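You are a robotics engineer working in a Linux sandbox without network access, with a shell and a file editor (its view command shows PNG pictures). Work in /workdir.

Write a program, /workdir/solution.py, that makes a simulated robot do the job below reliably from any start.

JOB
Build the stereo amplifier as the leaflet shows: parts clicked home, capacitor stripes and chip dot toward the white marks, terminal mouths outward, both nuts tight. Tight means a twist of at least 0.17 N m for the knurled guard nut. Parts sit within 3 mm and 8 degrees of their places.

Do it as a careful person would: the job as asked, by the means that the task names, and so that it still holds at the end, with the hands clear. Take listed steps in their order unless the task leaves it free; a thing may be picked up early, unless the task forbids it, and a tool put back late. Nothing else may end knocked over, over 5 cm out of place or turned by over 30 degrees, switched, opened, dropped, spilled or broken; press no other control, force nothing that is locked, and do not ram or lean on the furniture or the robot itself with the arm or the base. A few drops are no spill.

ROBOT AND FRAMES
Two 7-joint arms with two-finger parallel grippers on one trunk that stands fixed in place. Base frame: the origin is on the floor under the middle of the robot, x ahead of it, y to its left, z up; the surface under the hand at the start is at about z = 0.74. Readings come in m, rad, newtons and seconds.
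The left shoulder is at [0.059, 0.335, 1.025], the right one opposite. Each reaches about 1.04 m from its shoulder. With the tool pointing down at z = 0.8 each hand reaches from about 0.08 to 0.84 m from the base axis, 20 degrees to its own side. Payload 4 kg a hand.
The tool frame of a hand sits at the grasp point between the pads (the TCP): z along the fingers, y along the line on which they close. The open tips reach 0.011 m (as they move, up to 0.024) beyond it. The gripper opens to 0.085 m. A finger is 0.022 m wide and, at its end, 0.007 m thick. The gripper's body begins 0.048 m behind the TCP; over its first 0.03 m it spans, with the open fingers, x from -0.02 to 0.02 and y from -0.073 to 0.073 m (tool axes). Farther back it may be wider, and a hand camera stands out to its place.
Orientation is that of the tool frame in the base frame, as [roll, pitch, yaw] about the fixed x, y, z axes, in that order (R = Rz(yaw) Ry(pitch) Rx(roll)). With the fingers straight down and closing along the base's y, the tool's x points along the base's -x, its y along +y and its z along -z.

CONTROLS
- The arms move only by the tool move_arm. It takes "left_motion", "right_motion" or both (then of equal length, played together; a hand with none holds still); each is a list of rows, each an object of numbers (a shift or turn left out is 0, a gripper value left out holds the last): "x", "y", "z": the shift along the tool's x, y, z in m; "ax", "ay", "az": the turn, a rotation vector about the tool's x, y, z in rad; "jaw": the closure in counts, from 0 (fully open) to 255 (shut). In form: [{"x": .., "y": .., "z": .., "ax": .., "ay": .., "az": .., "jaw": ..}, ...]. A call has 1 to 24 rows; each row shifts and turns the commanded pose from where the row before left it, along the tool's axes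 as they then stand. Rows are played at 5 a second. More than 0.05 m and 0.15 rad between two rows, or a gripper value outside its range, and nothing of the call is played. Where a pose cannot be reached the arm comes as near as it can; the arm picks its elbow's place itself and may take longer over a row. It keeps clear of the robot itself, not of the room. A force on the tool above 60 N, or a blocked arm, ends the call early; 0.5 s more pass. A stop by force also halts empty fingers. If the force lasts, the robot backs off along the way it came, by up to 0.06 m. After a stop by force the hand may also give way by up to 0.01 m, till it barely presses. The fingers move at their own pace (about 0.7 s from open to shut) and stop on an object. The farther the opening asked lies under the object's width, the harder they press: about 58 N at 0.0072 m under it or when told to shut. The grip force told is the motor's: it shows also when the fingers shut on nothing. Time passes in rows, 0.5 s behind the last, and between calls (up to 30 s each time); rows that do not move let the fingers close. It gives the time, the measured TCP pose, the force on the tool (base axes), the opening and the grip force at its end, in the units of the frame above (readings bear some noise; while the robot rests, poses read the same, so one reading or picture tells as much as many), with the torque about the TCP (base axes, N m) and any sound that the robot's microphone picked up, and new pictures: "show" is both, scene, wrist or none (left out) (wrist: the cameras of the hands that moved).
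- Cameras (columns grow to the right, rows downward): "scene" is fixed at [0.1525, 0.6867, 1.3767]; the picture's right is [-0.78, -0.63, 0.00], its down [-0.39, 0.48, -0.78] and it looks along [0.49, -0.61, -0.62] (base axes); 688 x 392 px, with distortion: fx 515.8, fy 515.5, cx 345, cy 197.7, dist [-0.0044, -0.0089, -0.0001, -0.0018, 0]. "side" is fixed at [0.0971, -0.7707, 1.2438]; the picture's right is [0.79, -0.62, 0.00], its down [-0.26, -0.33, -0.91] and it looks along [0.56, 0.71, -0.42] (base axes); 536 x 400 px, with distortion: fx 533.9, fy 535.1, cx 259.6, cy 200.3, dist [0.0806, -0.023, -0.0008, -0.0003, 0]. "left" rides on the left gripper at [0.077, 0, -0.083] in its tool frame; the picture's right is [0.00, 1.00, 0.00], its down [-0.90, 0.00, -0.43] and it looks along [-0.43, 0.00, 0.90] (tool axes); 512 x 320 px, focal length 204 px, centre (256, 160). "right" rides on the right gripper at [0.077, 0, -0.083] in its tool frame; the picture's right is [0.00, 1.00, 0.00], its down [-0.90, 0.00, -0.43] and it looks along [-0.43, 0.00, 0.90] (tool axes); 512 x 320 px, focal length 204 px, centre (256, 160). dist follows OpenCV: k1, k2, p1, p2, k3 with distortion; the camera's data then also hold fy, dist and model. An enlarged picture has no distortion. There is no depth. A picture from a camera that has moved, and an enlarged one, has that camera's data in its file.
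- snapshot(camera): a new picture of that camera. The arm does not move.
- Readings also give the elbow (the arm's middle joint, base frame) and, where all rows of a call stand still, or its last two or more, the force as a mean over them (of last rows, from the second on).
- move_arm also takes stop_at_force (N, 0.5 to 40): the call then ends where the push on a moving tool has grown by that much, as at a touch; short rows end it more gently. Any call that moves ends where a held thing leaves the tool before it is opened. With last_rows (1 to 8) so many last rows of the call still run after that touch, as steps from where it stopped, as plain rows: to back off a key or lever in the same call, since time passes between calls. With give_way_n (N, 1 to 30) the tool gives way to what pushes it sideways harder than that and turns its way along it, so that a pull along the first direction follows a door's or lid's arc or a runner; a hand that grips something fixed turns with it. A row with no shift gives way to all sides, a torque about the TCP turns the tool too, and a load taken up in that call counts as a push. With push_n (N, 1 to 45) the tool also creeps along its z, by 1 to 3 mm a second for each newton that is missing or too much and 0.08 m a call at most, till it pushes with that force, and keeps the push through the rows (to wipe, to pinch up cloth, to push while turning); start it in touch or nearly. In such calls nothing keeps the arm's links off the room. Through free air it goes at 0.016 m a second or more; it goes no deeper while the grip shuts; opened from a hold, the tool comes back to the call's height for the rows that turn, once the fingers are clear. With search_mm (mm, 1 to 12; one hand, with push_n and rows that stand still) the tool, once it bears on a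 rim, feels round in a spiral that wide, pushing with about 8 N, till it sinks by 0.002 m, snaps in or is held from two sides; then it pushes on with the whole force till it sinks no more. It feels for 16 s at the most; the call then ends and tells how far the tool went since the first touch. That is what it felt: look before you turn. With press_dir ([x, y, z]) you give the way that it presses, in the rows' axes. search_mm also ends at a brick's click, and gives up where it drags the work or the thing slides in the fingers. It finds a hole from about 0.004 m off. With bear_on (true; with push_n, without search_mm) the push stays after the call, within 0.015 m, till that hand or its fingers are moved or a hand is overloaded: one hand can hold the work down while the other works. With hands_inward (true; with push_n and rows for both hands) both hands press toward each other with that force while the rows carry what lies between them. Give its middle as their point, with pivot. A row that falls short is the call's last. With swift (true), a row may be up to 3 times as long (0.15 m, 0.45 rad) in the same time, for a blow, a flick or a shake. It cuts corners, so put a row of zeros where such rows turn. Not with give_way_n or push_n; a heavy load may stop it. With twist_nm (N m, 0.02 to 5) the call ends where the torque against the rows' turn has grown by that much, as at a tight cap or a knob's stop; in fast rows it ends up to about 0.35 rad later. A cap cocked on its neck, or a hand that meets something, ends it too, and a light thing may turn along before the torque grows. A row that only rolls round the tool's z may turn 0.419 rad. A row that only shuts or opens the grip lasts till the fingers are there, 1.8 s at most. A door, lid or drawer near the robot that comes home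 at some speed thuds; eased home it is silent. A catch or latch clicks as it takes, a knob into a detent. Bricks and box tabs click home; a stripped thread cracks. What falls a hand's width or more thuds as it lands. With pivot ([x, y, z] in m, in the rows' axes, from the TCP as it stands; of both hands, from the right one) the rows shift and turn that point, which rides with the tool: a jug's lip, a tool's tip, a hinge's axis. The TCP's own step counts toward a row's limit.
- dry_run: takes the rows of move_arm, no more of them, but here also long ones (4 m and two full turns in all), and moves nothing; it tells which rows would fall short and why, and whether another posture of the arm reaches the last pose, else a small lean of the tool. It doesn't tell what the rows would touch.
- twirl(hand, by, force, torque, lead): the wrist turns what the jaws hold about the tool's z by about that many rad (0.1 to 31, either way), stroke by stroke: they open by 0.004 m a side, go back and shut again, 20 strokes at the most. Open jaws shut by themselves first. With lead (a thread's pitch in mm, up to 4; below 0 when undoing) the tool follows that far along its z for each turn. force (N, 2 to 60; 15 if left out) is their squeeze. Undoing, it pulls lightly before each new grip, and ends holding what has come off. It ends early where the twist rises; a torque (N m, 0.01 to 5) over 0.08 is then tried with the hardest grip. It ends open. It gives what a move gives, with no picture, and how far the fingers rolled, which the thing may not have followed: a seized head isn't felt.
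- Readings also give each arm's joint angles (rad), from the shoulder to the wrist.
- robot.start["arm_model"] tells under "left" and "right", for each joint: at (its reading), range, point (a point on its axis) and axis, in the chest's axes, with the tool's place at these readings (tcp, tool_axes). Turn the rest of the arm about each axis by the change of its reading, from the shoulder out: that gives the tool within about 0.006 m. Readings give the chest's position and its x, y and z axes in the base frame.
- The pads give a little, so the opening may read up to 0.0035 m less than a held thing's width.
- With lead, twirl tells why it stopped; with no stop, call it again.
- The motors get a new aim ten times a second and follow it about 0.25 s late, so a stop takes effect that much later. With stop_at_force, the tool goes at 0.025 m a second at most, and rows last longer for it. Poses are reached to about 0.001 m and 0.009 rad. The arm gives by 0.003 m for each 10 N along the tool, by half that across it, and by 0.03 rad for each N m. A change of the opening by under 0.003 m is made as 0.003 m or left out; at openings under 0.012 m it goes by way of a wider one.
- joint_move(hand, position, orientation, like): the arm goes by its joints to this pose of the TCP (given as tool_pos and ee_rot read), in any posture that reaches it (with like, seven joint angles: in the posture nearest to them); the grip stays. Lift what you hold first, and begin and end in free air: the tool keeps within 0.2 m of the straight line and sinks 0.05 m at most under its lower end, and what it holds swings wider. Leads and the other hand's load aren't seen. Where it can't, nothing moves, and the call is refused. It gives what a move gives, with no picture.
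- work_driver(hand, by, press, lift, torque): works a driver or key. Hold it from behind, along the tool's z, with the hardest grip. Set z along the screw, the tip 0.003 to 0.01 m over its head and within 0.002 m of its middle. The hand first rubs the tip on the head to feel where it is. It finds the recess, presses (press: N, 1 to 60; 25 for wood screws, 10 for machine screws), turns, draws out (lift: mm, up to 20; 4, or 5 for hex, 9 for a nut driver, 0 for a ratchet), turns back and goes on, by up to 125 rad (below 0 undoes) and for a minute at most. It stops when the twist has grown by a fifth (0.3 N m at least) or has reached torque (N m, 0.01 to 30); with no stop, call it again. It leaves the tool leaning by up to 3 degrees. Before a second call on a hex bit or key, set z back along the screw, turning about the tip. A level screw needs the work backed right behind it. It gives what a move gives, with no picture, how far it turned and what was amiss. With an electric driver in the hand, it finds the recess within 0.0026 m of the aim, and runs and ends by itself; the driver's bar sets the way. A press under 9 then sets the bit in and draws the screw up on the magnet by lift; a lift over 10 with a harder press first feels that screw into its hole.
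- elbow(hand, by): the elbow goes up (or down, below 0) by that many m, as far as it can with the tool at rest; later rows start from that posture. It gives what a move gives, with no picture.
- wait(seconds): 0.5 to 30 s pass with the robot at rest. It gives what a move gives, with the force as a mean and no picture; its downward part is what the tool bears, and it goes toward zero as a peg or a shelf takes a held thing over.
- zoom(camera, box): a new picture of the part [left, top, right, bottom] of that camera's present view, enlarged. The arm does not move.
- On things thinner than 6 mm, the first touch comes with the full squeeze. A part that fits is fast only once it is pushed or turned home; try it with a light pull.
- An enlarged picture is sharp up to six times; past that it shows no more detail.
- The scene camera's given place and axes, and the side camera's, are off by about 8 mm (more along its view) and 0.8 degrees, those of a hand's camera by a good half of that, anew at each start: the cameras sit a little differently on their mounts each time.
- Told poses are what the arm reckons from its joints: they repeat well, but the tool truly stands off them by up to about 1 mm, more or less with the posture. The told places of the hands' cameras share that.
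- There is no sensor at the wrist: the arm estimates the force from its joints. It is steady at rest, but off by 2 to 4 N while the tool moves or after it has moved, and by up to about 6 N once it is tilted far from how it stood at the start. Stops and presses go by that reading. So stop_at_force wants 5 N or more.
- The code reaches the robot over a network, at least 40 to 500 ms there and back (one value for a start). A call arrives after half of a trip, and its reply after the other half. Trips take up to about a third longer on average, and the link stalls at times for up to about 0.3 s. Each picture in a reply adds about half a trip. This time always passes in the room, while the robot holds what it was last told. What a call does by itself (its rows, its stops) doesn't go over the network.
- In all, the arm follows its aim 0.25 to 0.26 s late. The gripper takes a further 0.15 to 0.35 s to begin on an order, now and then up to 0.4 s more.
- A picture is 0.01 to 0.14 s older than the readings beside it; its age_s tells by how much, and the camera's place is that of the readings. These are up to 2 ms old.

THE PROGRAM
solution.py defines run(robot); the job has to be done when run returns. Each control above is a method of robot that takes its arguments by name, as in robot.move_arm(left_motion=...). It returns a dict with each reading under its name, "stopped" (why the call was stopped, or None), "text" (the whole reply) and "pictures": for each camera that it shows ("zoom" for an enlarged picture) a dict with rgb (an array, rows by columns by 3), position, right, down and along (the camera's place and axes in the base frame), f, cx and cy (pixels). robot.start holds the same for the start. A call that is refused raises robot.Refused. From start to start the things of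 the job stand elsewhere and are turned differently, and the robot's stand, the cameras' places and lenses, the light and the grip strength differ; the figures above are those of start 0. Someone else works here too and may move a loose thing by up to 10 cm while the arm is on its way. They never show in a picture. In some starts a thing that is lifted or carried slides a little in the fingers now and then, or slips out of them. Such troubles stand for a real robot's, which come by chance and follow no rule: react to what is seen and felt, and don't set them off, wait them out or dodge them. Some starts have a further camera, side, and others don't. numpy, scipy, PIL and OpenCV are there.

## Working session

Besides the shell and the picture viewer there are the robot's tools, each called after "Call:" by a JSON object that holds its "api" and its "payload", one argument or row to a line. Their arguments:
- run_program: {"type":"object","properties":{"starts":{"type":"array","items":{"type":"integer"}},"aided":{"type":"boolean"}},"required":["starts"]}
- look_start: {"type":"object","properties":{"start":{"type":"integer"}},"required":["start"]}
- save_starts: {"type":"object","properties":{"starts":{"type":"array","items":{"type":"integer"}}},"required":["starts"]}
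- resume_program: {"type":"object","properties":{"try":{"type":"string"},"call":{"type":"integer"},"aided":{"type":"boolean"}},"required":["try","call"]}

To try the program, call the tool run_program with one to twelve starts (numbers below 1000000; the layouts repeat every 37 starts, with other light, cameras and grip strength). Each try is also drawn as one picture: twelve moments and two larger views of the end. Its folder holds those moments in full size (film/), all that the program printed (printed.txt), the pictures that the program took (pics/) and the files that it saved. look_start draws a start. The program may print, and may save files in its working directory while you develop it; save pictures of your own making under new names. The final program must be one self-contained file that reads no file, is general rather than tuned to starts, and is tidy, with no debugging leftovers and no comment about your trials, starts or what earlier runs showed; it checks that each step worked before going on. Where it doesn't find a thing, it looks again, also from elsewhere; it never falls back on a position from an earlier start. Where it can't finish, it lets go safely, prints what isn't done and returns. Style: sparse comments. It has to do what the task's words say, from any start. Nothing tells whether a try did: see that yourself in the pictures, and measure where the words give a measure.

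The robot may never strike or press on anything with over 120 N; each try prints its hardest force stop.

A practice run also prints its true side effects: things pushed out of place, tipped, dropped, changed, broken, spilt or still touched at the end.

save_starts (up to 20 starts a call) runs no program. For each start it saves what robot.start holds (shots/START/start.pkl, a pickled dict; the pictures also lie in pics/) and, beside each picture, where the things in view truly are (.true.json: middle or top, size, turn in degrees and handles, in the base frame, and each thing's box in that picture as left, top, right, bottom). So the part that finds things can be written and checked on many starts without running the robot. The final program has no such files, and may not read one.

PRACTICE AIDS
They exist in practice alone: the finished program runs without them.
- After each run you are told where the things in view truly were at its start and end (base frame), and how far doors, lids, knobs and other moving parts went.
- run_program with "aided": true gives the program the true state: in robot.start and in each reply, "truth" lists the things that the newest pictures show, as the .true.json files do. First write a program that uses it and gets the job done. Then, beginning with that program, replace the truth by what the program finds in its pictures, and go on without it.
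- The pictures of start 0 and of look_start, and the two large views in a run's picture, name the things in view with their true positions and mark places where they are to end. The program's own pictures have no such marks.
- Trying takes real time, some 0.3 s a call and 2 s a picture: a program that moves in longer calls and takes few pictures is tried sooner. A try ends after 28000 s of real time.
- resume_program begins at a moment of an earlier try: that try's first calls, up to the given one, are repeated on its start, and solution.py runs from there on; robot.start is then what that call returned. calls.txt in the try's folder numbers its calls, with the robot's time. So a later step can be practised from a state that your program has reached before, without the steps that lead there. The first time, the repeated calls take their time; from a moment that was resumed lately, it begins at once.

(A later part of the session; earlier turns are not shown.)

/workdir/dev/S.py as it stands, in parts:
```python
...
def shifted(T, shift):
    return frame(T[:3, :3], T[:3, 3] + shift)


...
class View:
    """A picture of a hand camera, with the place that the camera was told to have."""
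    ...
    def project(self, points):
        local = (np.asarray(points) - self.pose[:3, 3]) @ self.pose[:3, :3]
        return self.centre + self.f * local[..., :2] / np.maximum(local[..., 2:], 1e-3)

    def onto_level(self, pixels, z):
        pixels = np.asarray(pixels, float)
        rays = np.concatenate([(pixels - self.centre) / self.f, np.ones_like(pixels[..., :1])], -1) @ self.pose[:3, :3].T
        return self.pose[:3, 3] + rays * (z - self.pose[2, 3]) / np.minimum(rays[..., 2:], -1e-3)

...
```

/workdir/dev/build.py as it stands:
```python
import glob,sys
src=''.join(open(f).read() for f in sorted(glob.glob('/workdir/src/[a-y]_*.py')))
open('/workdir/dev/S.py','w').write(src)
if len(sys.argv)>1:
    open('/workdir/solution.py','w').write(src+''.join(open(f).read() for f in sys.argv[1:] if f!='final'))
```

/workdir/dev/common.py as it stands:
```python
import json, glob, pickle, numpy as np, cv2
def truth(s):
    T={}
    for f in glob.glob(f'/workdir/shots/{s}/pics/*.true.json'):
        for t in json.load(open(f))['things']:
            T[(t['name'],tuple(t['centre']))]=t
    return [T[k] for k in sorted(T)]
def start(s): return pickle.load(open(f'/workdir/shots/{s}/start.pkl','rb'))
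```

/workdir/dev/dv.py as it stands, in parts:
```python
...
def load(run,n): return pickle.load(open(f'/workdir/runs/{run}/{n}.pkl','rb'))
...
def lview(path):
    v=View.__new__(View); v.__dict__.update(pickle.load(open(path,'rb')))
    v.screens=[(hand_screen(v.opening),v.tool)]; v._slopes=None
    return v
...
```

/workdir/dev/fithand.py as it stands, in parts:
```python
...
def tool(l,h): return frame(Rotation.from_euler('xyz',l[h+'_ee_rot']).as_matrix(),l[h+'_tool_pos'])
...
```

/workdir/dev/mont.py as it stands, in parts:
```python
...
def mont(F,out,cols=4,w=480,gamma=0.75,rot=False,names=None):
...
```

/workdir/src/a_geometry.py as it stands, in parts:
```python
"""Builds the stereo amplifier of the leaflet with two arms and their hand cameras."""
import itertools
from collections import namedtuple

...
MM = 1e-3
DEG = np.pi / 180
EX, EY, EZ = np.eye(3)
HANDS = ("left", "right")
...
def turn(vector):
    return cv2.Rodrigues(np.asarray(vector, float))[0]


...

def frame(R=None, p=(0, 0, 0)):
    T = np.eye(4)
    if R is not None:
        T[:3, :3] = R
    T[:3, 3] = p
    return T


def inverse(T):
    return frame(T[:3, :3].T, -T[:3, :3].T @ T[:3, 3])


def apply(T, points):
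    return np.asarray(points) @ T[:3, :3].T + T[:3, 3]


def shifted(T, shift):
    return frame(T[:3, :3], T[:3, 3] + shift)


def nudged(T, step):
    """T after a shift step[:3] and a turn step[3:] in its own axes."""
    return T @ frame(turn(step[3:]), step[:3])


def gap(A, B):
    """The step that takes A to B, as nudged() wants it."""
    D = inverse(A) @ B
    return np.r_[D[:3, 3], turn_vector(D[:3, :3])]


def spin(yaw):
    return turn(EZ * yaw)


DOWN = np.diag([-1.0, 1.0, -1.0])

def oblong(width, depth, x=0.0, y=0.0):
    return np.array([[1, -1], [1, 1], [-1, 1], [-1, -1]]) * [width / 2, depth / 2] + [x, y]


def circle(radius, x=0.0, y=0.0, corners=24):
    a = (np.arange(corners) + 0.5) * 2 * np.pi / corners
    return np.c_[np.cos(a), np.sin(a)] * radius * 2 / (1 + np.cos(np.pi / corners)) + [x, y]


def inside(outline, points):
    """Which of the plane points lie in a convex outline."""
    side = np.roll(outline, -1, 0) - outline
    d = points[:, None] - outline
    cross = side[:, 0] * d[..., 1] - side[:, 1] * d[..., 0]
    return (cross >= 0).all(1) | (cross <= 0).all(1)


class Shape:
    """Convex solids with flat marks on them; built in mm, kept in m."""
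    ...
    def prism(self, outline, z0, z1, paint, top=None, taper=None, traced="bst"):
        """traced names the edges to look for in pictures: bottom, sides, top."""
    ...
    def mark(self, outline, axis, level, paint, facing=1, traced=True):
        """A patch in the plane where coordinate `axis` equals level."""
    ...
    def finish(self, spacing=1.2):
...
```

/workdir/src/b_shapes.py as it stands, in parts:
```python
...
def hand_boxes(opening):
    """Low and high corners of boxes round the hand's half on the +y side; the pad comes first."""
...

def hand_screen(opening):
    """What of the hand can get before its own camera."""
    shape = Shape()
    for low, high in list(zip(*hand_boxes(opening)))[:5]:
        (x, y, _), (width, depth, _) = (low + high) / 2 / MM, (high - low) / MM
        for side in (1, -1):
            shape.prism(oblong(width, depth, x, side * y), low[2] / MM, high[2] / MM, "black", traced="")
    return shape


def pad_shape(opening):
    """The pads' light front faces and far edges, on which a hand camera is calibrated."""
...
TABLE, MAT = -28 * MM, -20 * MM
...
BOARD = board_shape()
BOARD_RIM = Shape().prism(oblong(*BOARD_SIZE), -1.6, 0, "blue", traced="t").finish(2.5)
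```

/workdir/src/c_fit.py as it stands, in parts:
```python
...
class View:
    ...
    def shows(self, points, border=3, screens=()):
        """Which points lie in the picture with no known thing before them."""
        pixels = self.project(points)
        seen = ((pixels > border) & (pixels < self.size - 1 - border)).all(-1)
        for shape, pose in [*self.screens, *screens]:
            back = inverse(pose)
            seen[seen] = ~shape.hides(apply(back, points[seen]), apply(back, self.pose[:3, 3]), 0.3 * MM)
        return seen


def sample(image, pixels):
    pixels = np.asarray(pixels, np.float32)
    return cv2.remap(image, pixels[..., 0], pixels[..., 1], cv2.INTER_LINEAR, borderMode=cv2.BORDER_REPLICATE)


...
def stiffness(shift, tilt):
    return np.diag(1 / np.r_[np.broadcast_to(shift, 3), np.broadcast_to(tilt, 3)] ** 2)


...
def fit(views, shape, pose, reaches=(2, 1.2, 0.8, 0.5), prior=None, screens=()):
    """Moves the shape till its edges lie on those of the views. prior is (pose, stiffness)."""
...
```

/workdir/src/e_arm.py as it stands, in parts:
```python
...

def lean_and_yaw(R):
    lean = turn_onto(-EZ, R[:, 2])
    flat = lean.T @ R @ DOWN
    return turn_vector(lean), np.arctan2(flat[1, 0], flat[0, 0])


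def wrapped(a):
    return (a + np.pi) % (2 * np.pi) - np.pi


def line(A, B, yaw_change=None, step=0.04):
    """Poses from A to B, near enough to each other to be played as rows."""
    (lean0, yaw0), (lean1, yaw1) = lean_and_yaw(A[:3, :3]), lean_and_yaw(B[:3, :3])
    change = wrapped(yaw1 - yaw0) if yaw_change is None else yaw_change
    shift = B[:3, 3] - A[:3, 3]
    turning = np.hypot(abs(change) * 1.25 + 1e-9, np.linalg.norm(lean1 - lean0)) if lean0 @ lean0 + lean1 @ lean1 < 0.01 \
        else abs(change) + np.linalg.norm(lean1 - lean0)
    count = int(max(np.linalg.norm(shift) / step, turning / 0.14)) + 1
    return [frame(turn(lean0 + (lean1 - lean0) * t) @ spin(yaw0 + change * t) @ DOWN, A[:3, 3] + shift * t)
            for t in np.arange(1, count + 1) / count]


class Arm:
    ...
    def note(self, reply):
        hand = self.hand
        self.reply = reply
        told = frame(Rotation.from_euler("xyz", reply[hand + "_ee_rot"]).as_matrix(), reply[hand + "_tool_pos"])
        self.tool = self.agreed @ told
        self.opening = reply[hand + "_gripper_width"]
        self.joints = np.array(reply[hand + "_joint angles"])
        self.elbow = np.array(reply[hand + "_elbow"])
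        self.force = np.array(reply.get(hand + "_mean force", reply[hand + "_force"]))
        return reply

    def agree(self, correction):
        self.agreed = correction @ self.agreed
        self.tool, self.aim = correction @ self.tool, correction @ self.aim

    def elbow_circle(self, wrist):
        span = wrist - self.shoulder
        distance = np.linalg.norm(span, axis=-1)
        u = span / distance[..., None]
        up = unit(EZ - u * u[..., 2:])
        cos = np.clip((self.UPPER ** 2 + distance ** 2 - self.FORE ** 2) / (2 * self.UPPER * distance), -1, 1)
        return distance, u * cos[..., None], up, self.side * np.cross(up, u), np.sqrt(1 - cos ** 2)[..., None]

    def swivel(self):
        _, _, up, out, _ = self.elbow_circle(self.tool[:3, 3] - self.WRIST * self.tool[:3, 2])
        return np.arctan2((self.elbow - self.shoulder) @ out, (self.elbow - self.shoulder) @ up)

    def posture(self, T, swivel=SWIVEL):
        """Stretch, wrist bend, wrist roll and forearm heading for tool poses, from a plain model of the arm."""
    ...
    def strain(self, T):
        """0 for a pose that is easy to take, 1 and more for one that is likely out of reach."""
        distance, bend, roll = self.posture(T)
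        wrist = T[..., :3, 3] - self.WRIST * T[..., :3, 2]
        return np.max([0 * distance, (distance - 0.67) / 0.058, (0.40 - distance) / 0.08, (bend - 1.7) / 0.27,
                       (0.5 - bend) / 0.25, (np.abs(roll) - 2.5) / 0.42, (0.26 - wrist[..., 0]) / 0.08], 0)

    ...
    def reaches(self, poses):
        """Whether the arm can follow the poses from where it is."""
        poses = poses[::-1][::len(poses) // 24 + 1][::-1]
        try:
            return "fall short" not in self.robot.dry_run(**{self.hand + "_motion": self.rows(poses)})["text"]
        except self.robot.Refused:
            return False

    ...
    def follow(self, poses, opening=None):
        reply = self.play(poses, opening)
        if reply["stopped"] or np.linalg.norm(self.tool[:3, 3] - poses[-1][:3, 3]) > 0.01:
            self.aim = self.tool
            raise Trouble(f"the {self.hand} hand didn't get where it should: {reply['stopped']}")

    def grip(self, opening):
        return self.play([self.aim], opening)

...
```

View /tmp/a.png

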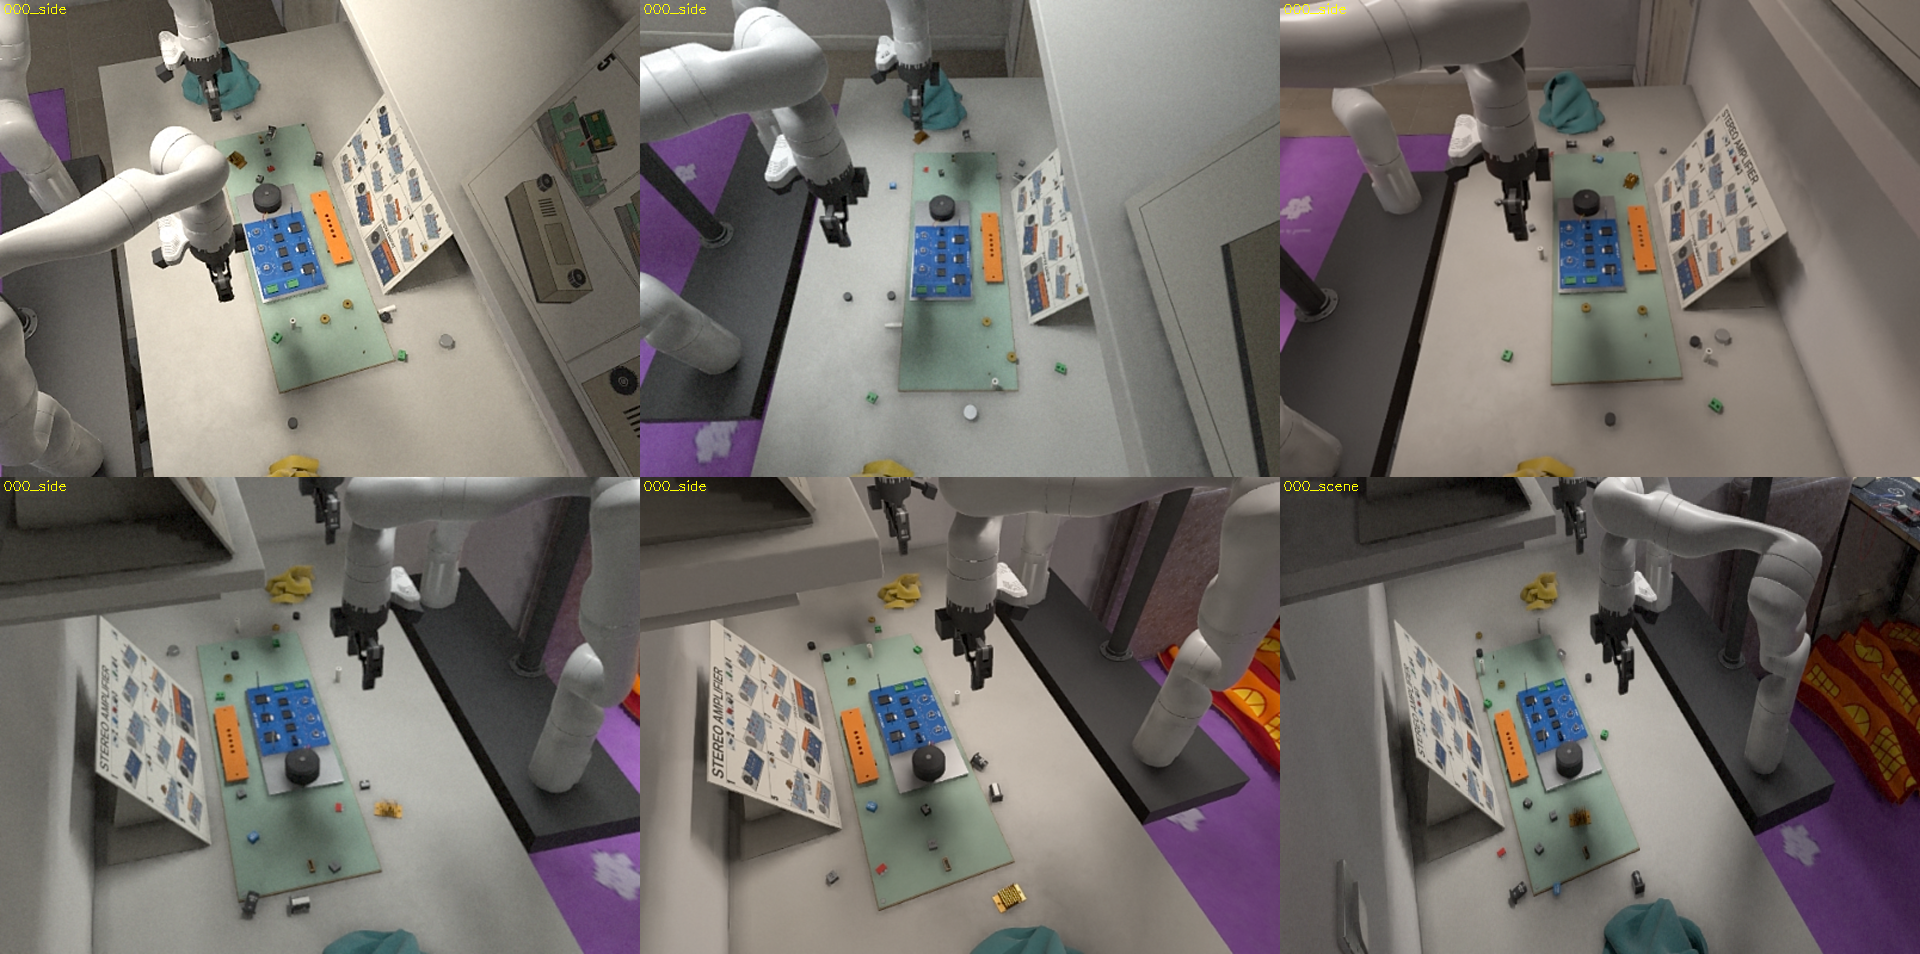

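```bash
cd /workdir/dev; cat > q.py <<'E'
from dv import *
from common import *
def V(s,n):
    c=[t for t in truth(s) if 'chassis' in t['name']][0]['centre']; b=np.array([c[0],c[1]-.046,.768])
    v=View(start(s)['pictures'][n]); v.pose=shifted(v.pose,-b); return v
def px(v,x,y): return np.array([x/640*v.size[0],y/477*v.size[1]])
def tri(obs):
    r=least_squares(lambda p:np.concatenate([v.project(p)-px(v,x,y) for v,x,y in obs]),[.2,.4,.5]); return r.x.round(3),r.fun.round(1)
a,b,c=V(25,'side'),V(30,'side'),V(31,'scene')
print(tri([(a,262,91),(b,240,63),(c,272,38)]),tri([(a,265,120),(b,243,100),(c,275,62)]))
# leaflet corners
print('leaf top left',tri([(a,98,298),(b,67,303),(c,130,245)]))
print('leaf foot left',tri([(a,211,369),(b,203,351),(c,225,353)]))
print('leaf top right',tri([(a,101,140),(b,70,143),(c,115,143)]))
d,e=V(27,'side'),V(34,'side')
for z in (.45,.5,.55,.6): print(z,d.onto_level(px(d,400,125),z),e.onto_level(px(e,1080-640,240),z))
E
python3 q.py
```

```text
(array([0.108, 0.54 , 0.726]), array([ 2.9,  2.6, -0.1, -0.8, -2.9, -0.5])) (array([0.11 , 0.553, 0.716]), array([ 0.7, -5.4,  1.5,  4.7, -4.1, -5.4]))
leaf top left (array([0.336, 0.314, 0.321]), array([  2.7, -26. ,  -2.5,   7.2,   2.8,  17.8]))
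leaf foot left (array([ 0.204,  0.232, -0.07 ]), array([  1.9, -12.9,   4.2,   6.2,  -4.4,   7. ]))
leaf top right (array([ 0.351, -0.106,  0.272]), array([ 0.3, -7.5,  0.5,  7.2, -0.3,  0.1]))
0.45 [ 0.21979518 -0.05857263  0.45      ] [ 0.2088737  -0.22567675  0.45      ]
0.5 [ 0.19710334 -0.0996835   0.5       ] [ 0.18900554 -0.25775313  0.5       ]
0.55 [ 0.1744115  -0.14079437  0.55      ] [ 0.16913738 -0.2898295   0.55      ]
0.6 [ 0.15171966 -0.18190523  0.6       ] [ 0.14926922 -0.32190588  0.6       ]
```

```bash
cd /workdir
python3 - <<'E'
s=open('/workdir/src/b_shapes.py').read()
s=s.replace('''def hand_screen(opening):''','''@functools.lru_cache(None)
def hand_points(millimetres):
    """Points on the fingers, close together, and on the rest of the hand, at that opening."""
    clouds = []
    for k, (low, high) in enumerate(zip(*hand_boxes(millimetres * MM))):
        spacing = (3 if k < 2 else 12 if high[2] > -0.14 else 18) * MM
        axes = [np.linspace(a, b, int((b - a) / spacing) + 2) for a, b in zip(low, high)]
        grid = np.stack(np.meshgrid(*axes), -1).reshape(-1, 3)
        grid = grid[((grid == low) | (grid == high)).any(1) & (grid[:, 1] > 0)]
        clouds.append(np.vstack([grid, grid * [1, -1, 1]]))
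    return np.vstack(clouds[:2]), np.vstack(clouds[2:])


def hand_screen(opening):''')
s+='''

def fixture_shape():
    """What else belongs on the mat: chassis, transformer, leads, rails and holders."""
    shape = Shape()
    for outline, top in (
            (oblong(160, 318, 0, 46), -9), (circle(42, 4.5, 166.5), 30), (oblong(30, 36, -20, 114), 14),
            (oblong(56, 11, 135, 106), -8), (oblong(56, 11, 135, -14), -8), (oblong(14, 28, 35, 380), -8),
            (circle(2.5, 110, -236, 8), 0), (circle(2.5, 105, -286, 8), 0), (circle(5, 160, 404, 8), -19)):
        shape.prism(outline, MAT / MM, top, "grey", traced="")
    return shape.finish()


FIXTURES = fixture_shape()
MAT_SHAPE = Shape().prism(oblong(265, 736, 39.5, 46), TABLE / MM, MAT / MM, "mat", traced="t").finish(4)
LEAFLET = Shape().prism(oblong(185, 424, 287.5, 46), TABLE / MM, 235, "white", taper=oblong(12, 424, 374, 46)).finish(6)
WALL, SHELF = 0.375, 0.56


def capacitor_shape():
    shape = Shape().prism(oblong(23, 23), 0, 4, "black").prism(circle(10.2), 4, 8, "black", traced="")
    shape.prism(circle(11), 8, 34, "black", traced="st").mark(circle(9.3), 2, 34, "silver")
    return shape.prism(oblong(0.8, 6.5, -10.8), 8, 33, "pale", traced="s").finish()


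def chip_shape():
    shape = Shape().prism(oblong(16, 20), 0, 12, "black")
    return shape.mark(oblong(9, 16.5, 2), 2, 12, "grey").mark(circle(2.1, -5, 0, 12), 2, 12, "white").finish()


def terminal_shape():
    shape = Shape().prism(oblong(20.4, 14.6), 0, 18, "green")
    for x in (-5, 5):
        shape.mark(oblong(6.3, 6.3, x, 7), 1, -7.3, "black", -1).mark(circle(2.8, x, 0, 12), 2, 18, "silver")
    return shape.finish()


def fuse_shape():
    shape = Shape().prism(oblong(5, 19), 7, 19, "red")
    for y in (-4.6, 4.6):
        shape.prism(oblong(0.8, 5.2, 0, y), 0, 7, "silver", traced="bs")
    return shape.finish()


def sink_shape():
    shape = Shape().prism(oblong(26, 54), 0, 4, "gold")
    for k in range(8):
        shape.prism(oblong(30, 1.4, 0, (k - 3.5) * 4.6), 4, 22, "gold", traced="st")
    for y in (-22, 22):
        shape.mark(circle(2.1, 0, y, 12), 2, 4, "hole")
    return shape.finish(2)


def plate_shape():
    shape = Shape().prism(oblong(46, 218), 0, 5, "orange")
    for y, radius in ((-97, 2.8), (97, 2.8), (-32, 5), (-16, 5), (0, 5), (16, 5), (32, 5)):
        shape.mark(circle(radius, 0, y, 12), 2, 5, "hole")
    return shape.finish(2)


def lettered_box(width, depth, height, paint, letters):
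    shape = Shape().prism(oblong(width, depth), 0, height, paint)
    return shape.mark(oblong(*letters), 2, height, "lettered " + paint, traced=False).finish()


def round_shape(radius, height, paint, bore, through):
    shape = Shape().prism(circle(radius), 0, height, paint).mark(circle(bore, corners=12), 2, 0, "hole", -1)
    return (shape.mark(circle(bore, corners=12), 2, height, "hole") if through else shape).finish()


SHAPES = {
    "relay": lettered_box(15.5, 19, 15.5, "blue", (9, 15)), "fuse": fuse_shape(), "chip": chip_shape(),
    "terminal": terminal_shape(), "choke": lettered_box(17, 17, 14, "grey", (6, 13)), "capacitor": capacitor_shape(),
    "heat sink": sink_shape(), "sleeve": round_shape(6.5, 42, "white", 2.8, True), "guard plate": plate_shape(),
    "nut": round_shape(11, 13, "gold", 3, True), "volume knob": round_shape(14.5, 18, "silver", 3, False),
    "tone knob": round_shape(10.5, 17, "black", 3, False)}
'''
open('/workdir/src/b_shapes.py','w').write(s)
s=open('/workdir/src/a_geometry.py').read()
s=s.replace("import itertools\n","import functools\nimport itertools\n")
s=s.replace('''def frame(R=None, p=(0, 0, 0)):
    T = np.eye(4)
    if R is not None:
        T[:3, :3] = R
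    T[:3, 3] = p
    return T
''','''def frame(R=np.eye(3), p=(0, 0, 0)):
    T = np.zeros(np.broadcast_shapes(np.shape(R)[:-2], np.shape(p)[:-1]) + (4, 4))
    T[..., :3, :3], T[..., :3, 3], T[..., 3, 3] = R, p, 1
    return T
''')
s=s.replace('''def apply(T, points):
    return np.asarray(points) @ T[:3, :3].T + T[:3, 3]
''','''def apply(T, points):
    """The points under a pose, or under each of a stack of poses."""
    return np.asarray(points) @ np.swapaxes(T[..., :3, :3], -1, -2) + (T[:3, 3] if T.ndim == 2 else T[:, None, :3, 3])
''')
s=s.replace("    return frame(T[:3, :3], T[:3, 3] + shift)","    return frame(T[..., :3, :3], T[..., :3, 3] + shift)")
s=s.replace('''DOWN = np.diag''','''def heading(azimuth, zenith=np.pi / 2):
    return np.array([np.cos(azimuth) * np.sin(zenith), np.sin(azimuth) * np.sin(zenith), np.cos(zenith)])


HERE = np.eye(4)
DOWN = np.diag''')
open('/workdir/src/a_geometry.py','w').write(s)
s=open('/workdir/src/c_fit.py').read()
s=s.replace('''def sample(image, pixels):''','''    def silhouette(self, shape, pose=HERE, grow=0):
        mask = np.zeros(self.size[::-1], np.uint8)
        for corners in shape.corners:
            local = apply(inverse(self.pose) @ pose, corners)
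            near = local[:, 2] < 0.02
            a, b = (local[pick].reshape(-1, 3) for pick in np.meshgrid(np.flatnonzero(near), np.flatnonzero(~near)))
            local = np.vstack([local[~near], a + (b - a) * (0.02 - a[:, 2:]) / (b[:, 2:] - a[:, 2:])])
            if len(local):
                pixels = self.centre + self.f * local[:, :2] / local[:, 2:]
                cv2.fillConvexPoly(mask, cv2.convexHull(np.rint(np.clip(pixels, -3e4, 3e4)).astype(np.int32)), 1)
        return cv2.dilate(mask, disc(grow)) > 0


def disc(radius):
    return cv2.getStructuringElement(cv2.MORPH_ELLIPSE, (2 * int(radius) + 1,) * 2)


def sample(image, pixels):''').replace("        return seen\n\n\n    def silhouette","        return seen\n\n    def silhouette")
open('/workdir/src/c_fit.py','w').write(s)
E
cat > src/d_bench.py <<'E'


# ---------------------------------------------------------------- what stands on the bench

class Relief:
    """The heights of things on a grid of 1 mm, to keep the hands clear of them."""
    CORNER, SIZE = np.array([-0.48, -0.85]), np.array([900, 1750])

    def __init__(self, heights=None):
        self.heights = np.full(self.SIZE, TABLE, np.float32) if heights is None else heights.copy()
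        self.grown = {}

    def cells(self, points):
        return np.clip(np.rint((points[..., :2] - self.CORNER) / MM), 0, self.SIZE - 1).astype(np.int32)

    def cover(self, points):
        outline = cv2.convexHull(self.cells(points)[:, ::-1].copy())
        x, y, width, depth = cv2.boundingRect(outline)
        mask = cv2.fillConvexPoly(np.zeros((depth, width), np.uint8), outline - [x, y], 1) > 0
        patch = self.heights[y:y + depth, x:x + width]
        patch[mask] = np.maximum(patch[mask], points[:, 2].max())
        self.grown = {}

    def add(self, shape, pose=HERE):
        for corners in shape.corners:
            self.cover(apply(pose, corners))
        return self

    def height(self, points, margin=0):
        """The highest thing within margin (mm) of each point."""
        if margin not in self.grown:
            self.grown[margin] = cv2.dilate(self.heights, disc(margin) if margin < 5 else np.ones((2 * margin + 1,) * 2))
        cells = self.cells(points)
        return self.grown[margin][cells[..., 0], cells[..., 1]]

    def room(self, points, margin):
        return (points[..., 2] - self.height(points, margin)).min(-1)

    def admits(self, poses, opening):
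        """Whether the hand may stand so, with its fingers close to things."""
        fingers, body = hand_points(round(opening / MM))
        return (self.room(apply(poses, fingers), 1) > 0.9 * MM) & (self.room(apply(poses, body), 8) > 4 * MM)

    def passes(self, poses, opening, load=np.zeros((0, 3))):
        """Whether the hand and its load keep well away from things."""
        fingers, body = hand_points(round(opening / MM))
        return self.room(apply(poses, np.vstack([fingers[::9], body, load])), 14) > 12 * MM

    def lets_see(self, point, eye):
        ray = point + (eye - point) * np.linspace(0.06, 1, 70)[:, None]
        return self.room(ray, 3) > -2 * MM


def bare_bench():
    relief = Relief().add(MAT_SHAPE).add(FIXTURES).add(BOARD)
    low, high = LEAFLET.low, LEAFLET.high
    for x in np.arange(low[0], WALL, MM):
        z = np.interp(x, [low[0], high[0] - 0.012], [low[2], high[2]])
        relief.cover(np.array([[x, low[1], z], [x, high[1], z]]))
    relief.cover(np.array([[x, y, 1.0] for x in (WALL, 1) for y in (-1, 1)]))
    return relief


class Thing:
    """Something loose on the bench. kind and pose are None till it is recognised."""

    def __init__(self, spot, outline, height, views=()):
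        self.spot, self.outline, self.height = spot, outline, height
        self.views = list(views)
        self.kind = self.pose = None
        self.examined = False

    def add_to(self, relief):
        if self.kind:
            relief.add(self.kind.shape, self.pose)
        else:
            relief.cover(np.c_[self.outline, np.full(len(self.outline), self.height)])
E
python3 - <<'E'
s=open('/workdir/src/e_arm.py').read()
s=s.replace('''        self.agreed = correction @ self.agreed
''','''        self.agreed, self.shoulder = correction @ self.agreed, apply(correction, self.shoulder)
''')
s=s.replace('''        self.elbow = np.array(reply[hand + "_elbow"])
''','''        self.elbow = np.array(reply[hand + "_elbow"])
''')
s=s.replace('''        return np.arctan2((self.elbow - self.shoulder) @ out, (self.elbow - self.shoulder) @ up)''','''        upper = apply(self.agreed, self.elbow) - self.shoulder
        return np.arctan2(upper @ out, upper @ up)''')
s=s.replace('''(0.26 - wrist[..., 0]) / 0.08], 0)''','''(0.2 - wrist[..., 0] + self.shoulder[0]) / 0.08,
                       np.minimum(wrist[..., 2] - SHELF + 0.02, wrist[..., 0] + 0.08) / 0.02], 0)''')
s=s.replace('''    def grip(self, opening):''','''    def routes(self, goal, relief, opening, load):
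        """Ways to the goal: up, across at a level that clears everything, and down."""
        start = self.aim
        change = wrapped(lean_and_yaw(goal[:3, :3])[1] - lean_and_yaw(start[:3, :3])[1])
        winding = self.side * (self.joints[6] - self.posture(goal)[2])
        changes = sorted((change, change - np.copysign(2 * np.pi, change)), key=lambda c: abs(c - winding))
        middle = (start[:3, 3] + goal[:3, 3]) / 2
        easy = self.shoulder + [0.45, -0.1 * self.side, 0]
        for change, pull in itertools.product(changes, (0, 0.5, 1)):
            for rise in (0, 0.015, 0.03, 0.05, 0.075, 0.1, 0.14, 0.18):
                level = max(start[2, 3], goal[2, 3]) + rise
                first, last = (shifted(T, EZ * (level - T[2, 3])) for T in (start, goal))
                half = between(first, last, 0.5, change)
                half[:2, 3] += pull * (easy - middle)[:2]
                half[:3, :3] = turn(-pull * lean_and_yaw(half[:3, :3])[0]) @ half[:3, :3]
                across = np.array([first, *line(first, half, change / 2, 0.35), *line(half, last, change / 2, 0.35)])
                if relief.passes(across, opening, load).all():
                    up, down = line(start, first), line(last, goal)
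                    yield (up + up[-1:] * (level - start[2, 3] > 0.003) + line(first, half, change / 2)
                           + line(half, last, change / 2) + [last] * (level - goal[2, 3] > 0.003) + down)
                    break

    def travel(self, goal, relief, load=np.zeros((0, 3)), opening=None):
        """Goes to the goal through free air."""
        for attempt in range(2):
            self.tuck_elbow(0.9 if attempt == 0 else self.SWIVEL)
            for route in self.routes(goal, relief, max(self.opening, opening or 0), load):
                if self.reaches(route):
                    return self.follow(route, opening)
        raise OutOfReach(f"the {self.hand} hand finds no way")

    def tuck_elbow(self, limit):
        swivel = self.swivel()
        if swivel > limit:
            _, _, up, _, sin = self.elbow_circle(self.tool[:3, 3] - self.WRIST * self.tool[:3, 2])
            by = self.UPPER * sin[0] * up[2] * (np.cos(self.SWIVEL) - np.cos(swivel))
            if by > 0.01:
                self.note(self.robot.elbow(hand=self.hand, by=float(by)))

    def settle(self, goal, tolerance=0.25 * MM):
        """Goes to a pose nearby and takes up what the joints' friction leaves over."""
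        self.follow(line(self.aim, goal) + [goal])
        for _ in range(3):
            miss = gap(self.tool, goal)
            if np.linalg.norm(miss[:3]) + 0.04 * np.linalg.norm(miss[3:]) < tolerance:
                break
            self.follow([nudged(self.aim, 0.8 * miss)] * 2)

    def grip(self, opening):''')
s=s.replace('''def line(A, B, yaw_change=None, step=0.04):
    """Poses from A to B, near enough to each other to be played as rows."""
    (lean0, yaw0), (lean1, yaw1) = lean_and_yaw(A[:3, :3]), lean_and_yaw(B[:3, :3])
    change = wrapped(yaw1 - yaw0) if yaw_change is None else yaw_change
    shift = B[:3, 3] - A[:3, 3]
    turning = np.hypot(abs(change) * 1.25 + 1e-9, np.linalg.norm(lean1 - lean0)) if lean0 @ lean0 + lean1 @ lean1 < 0.01 \\
        else abs(change) + np.linalg.norm(lean1 - lean0)
    count = int(max(np.linalg.norm(shift) / step, turning / 0.14)) + 1
    return [frame(turn(lean0 + (lean1 - lean0) * t) @ spin(yaw0 + change * t) @ DOWN, A[:3, 3] + shift * t)
            for t in np.arange(1, count + 1) / count]
''','''def between(A, B, share, yaw_change):
    (lean0, yaw0), (lean1, _) = lean_and_yaw(A[:3, :3]), lean_and_yaw(B[:3, :3])
    R = turn(lean0 + (lean1 - lean0) * share) @ spin(yaw0 + yaw_change * share) @ DOWN
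    return frame(R, A[:3, 3] + (B[:3, 3] - A[:3, 3]) * share)


def line(A, B, yaw_change=None, pace=1.0):
    """Poses from A to B, near enough to each other to be played as rows."""
    (lean0, yaw0), (lean1, yaw1) = lean_and_yaw(A[:3, :3]), lean_and_yaw(B[:3, :3])
    change = wrapped(yaw1 - yaw0) if yaw_change is None else yaw_change
    turning = abs(change) + np.linalg.norm(lean1 - lean0)
    count = int(max(np.linalg.norm(B[:3, 3] - A[:3, 3]) / 0.04, turning / 0.14) / pace) + 1
    return [between(A, B, share, change) for share in np.arange(1, count + 1) / count]
''')
s=s.replace('''def lean_and_yaw(R):''','''class OutOfReach(Trouble):
    pass


def lean_and_yaw(R):''')
open('/workdir/src/e_arm.py','w').write(s)
E
cat > src/f_survey.py <<'E'


# ---------------------------------------------------------------- finding the board and the loose things

def blue_patch(view, level):
    """The pose and the sides' lengths of the largest blue patch in the view."""
    r, g, b = np.moveaxis(cv2.GaussianBlur(view.rgb, (0, 0), 1) + 4.0, 2, 0)
    mask = ((b > 1.35 * r) & (b > 1.17 * g)).astype(np.uint8)
    mask = cv2.morphologyEx(mask, cv2.MORPH_OPEN, disc(1))
    outlines = cv2.findContours(mask, cv2.RETR_EXTERNAL, cv2.CHAIN_APPROX_NONE)[0]
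    if not outlines:
        return None, np.zeros(2)
    mask = cv2.drawContours(0 * mask, [max(outlines, key=cv2.contourArea)], 0, 1, -1)
    pixels = np.argwhere(cv2.morphologyEx(mask, cv2.MORPH_OPEN, disc(np.sqrt(mask.sum()) / 25)))[:, ::-1]
    if len(pixels) < 10:
        return None, np.zeros(2)
    (x, y), sides, degrees = cv2.minAreaRect(view.onto_level(pixels, level)[:, :2].astype(np.float32))
    degrees += 90 * (sides[0] > sides[1])
    return frame(spin(((degrees + 90) % 180 - 90) * DEG), [x, y, level]), np.sort(sides)


def fit_board(view, guess):
    fits = []
    for shift in ((0, 0, 0), (3, 0, 0), (-3, 0, 0), (0, 3, 0), (0, -3, 0), (0, 0, 5), (0, 0, -5)):
        start = shifted(guess, np.array(shift) * MM)
        rough = fit([view], BOARD_RIM, start, (6, 4, 2.5), (start, stiffness(5 * MM, 0.01)))
        fits.append(fit([view], BOARD, rough.pose, (2.5, 1.5, 1, 0.6)))
        if fits[-1].support > 0.7:
            break
    return max(fits, key=lambda f: f.support)


def fit_fingers(view, camera):
    """Where the camera sees its own hand."""
    pads, view.screens = pad_shape(view.opening), []
    starts = [view.tool @ frame(p=camera[:3, :3] @ shift * MM)
              for shift in itertools.product((-8, -4, 0, 4, 8), (-8, -4, 0, 4, 8), (-10, 0, 10))]
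    best = max((fit([view], pads, T, (3, 2, 1), (T, stiffness(1, 0.002))) for T in starts), key=lambda f: f.support)
    return fit([view], pads, best.pose, (1, 0.6, 0.5), (best.pose, stiffness(1, 0.004)))


def solve_mount(sightings, finger_view, fingers, mount):
    """The camera's true place on its hand, and the board's pose, that explain all sightings."""
    def misses(x):
        X, board = nudged(mount, x[:6]), nudged(sightings[0][1].pose, x[6:])
        rows = [gap(board, view.told @ X @ inverse(view.pose) @ seen.pose) / np.repeat([0.5 * MM, 0.002], 3)
                for view, seen in sightings]
        hand = finger_view.told @ X @ inverse(finger_view.pose) @ fingers.pose
        rows.append(gap(finger_view.tool, hand) / np.repeat([0.15 * MM, 0.01], 3))
        return np.concatenate(rows + [board[:2, 2] / 0.002])

    solved = least_squares(misses, np.zeros(12), x_scale=1e-3, loss="soft_l1")
    return nudged(mount, solved.x[:6]), nudged(sightings[0][1].pose, solved.x[6:]), solved.fun


def odd_patches(view, known):
    """Outlines, in pixels, of what is neither bare table, bare mat nor known; and the mask searched."""
    scale = view.f / (view.pose[2, 3] - TABLE) * MM
    pixels = np.stack(np.meshgrid(*map(np.arange, view.size)), -1)
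    ground = view.onto_level(pixels, TABLE)
    searched = (ground[..., 0] < WALL - 0.02) & (ground[..., 0] > -0.34) & (np.abs(ground[..., 1] - 0.04) < 0.72)
    for shape, pose in [*known, *view.screens]:
        searched &= ~view.silhouette(shape, pose, 3.5 * scale)
    outer = view.silhouette(MAT_SHAPE, HERE, 3 * scale)
    inner = inside(MAT_SHAPE.hull[4:, :2], view.onto_level(pixels, MAT)[..., :2].reshape(-1, 2)).reshape(outer.shape)
    inner = cv2.erode(inner.astype(np.uint8), disc(4 * scale)) > 0
    logs = np.log(cv2.GaussianBlur(view.rgb.astype(np.float32), (0, 0), 0.9 * scale) + 10)
    light = logs.mean(2)
    tint = logs - light[..., None]
    slope = np.hypot(*(cv2.Sobel(light, -1, dx, 1 - dx, scale=scale / 8) for dx in (0, 1)))
    odd = np.zeros(outer.shape, bool)
    for region in (searched & inner, searched & ~outer):
        if region.sum() > 50:
            stain = np.linalg.norm(tint[region] - np.median(tint[region], 0), axis=1)
            odd[region] = (stain > 0.13) | (slope[region] > 0.022 + 2 * np.median(slope[region]))
    odd = cv2.morphologyEx(odd.astype(np.uint8), cv2.MORPH_CLOSE, disc(5 * scale))
    outlines = cv2.findContours(odd, cv2.RETR_EXTERNAL, cv2.CHAIN_APPROX_SIMPLE)[0]
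    return [outline[:, 0] for outline in outlines if cv2.contourArea(outline) > 45 * scale ** 2], searched
E
cd dev; python3 build.py; cat > q.py <<'E'
from dv import *
from common import *
from mont import mont
import time
for s in range(37):
    c=[t for t in truth(s) if 'chassis' in t['name']][0]['centre']; b=np.array([c[0],c[1]-.046,.768])
    out=[]
    for h in HANDS:
        T,sd=blue_patch(View(start(s)['pictures'][h]),.768)
        out.append('none' if T is None else f'{((T[:2,3]-b[:2])*1e3).round()} {(sd*1e3).round()}')
    print(s,*out)
ims=[]
for run in ('007_start3','007_start36'):
    B=load(run,'boards')[0]
    vs=[lview(f) for f in sorted(glob.glob(f'/workdir/runs/{run}/sv_*.pkl'))]
    for v in vs:
        v.pose=inverse(B)@v.pose; v.screens=[(v.screens[0][0],inverse(B)@v.tool)]
        t=time.time()
        O,m=odd_patches(v,[(FIXTURES,HERE),(BOARD,HERE),(LEAFLET,HERE),(SHAPES['guard plate'],frame(p=[.135,.046,-.008]))])
        im=v.rgb[...,::-1].copy(); im[~m]=im[~m]*.6+[60,0,0]
        cv2.polylines(im,O,True,(0,0,255)); ims.append(im)
print(time.time()-t)
mont(ims[:16],'/tmp/a.png',4,480,1); mont(ims[16:],'/tmp/b.png',4,480,1)
E
python3 q.py
```

```text
0 [-5. 17.] [146. 214.] [-1.  0.] [151. 221.]
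1 [ 7. -0.] [151. 220.] [ -3. -11.] [151. 215.]
2 [2. 6.] [149. 216.] [-1.  5.] [151. 221.]
3 [1. 3.] [150. 218.] [10.  3.] [149. 221.]
4 [-6. 12.] [150. 218.] [-4.  4.] [152. 223.]
5 [ 1. -4.] [153. 219.] [3. 5.] [151. 224.]
6 [-11.  10.] [149. 212.] [ 1. -3.] [151. 219.]
7 [-1. -4.] [154. 224.] [12.  5.] [156. 228.]
8 [6. 4.] [155. 226.] [3. 3.] [152. 226.]
9 [-6. -1.] [151. 218.] [-4. -5.] [147. 221.]
10 [5. 0.] [152. 221.] [-3. -0.] [150. 222.]
11 [-4. -3.] [147. 215.] [-2.  1.] [145. 217.]
12 [11. -5.] [154. 221.] [-7. -3.] [150. 220.]
13 [ -3. -10.] [155. 225.] [-1.  0.] [153. 224.]
14 [-3.  4.] [151. 216.] [ 5. -7.] [153. 221.]
15 [-1. -2.] [146. 215.] [ 1. -1.] [150. 223.]
16 [ 3. -1.] [150. 218.] [2. 1.] [152. 227.]
17 [-5.  3.] [152. 217.] [-1. -6.] [151. 222.]
18 [-2. -1.] [155. 219.] [10. -2.] [151. 220.]
19 [-5. 10.] [150. 216.] [2. 9.] [153. 225.]
20 [2. 3.] [151. 216.] [-4. -4.] [151. 223.]
21 [-3.  5.] [147. 213.] [11.  4.] [154. 223.]
22 [-2.  3.] [150. 219.] [-1.  3.] [153. 223.]
23 [-4.  5.] [149. 214.] [ 2. -0.] [154. 226.]
24 [-5.  3.] [152. 219.] [5. 4.] [152. 225.]
25 [-0.  1.] [150. 217.] [-2.  9.] [154. 227.]
26 [-7.  6.] [155. 221.] [-4.  2.] [149. 220.]
27 [  1. -12.] [150. 223.] [1. 7.] [149. 225.]
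28 [-1.  2.] [151. 219.] [-1.  3.] [148. 217.]
29 [-0.  6.] [150. 221.] [ 1. -4.] [151. 218.]
30 [ 1. -0.] [150. 217.] [ 5. -0.] [147. 220.]
31 [-1. -0.] [152. 218.] [-6.  3.] [154. 225.]
32 [ 9. -3.] [151. 220.] [-2. -6.] [150. 220.]
33 [-7.  8.] [147. 212.] [-1. -3.] [149. 219.]
34 [-6. -7.] [151. 221.] [-2. -5.] [153. 218.]
35 [ 7. -6.] [156. 225.] [-1.  7.] [153. 225.]
36 [-6. -8.] [154. 227.] [-4.  1.] [152. 219.]
0.05094456672668457
```

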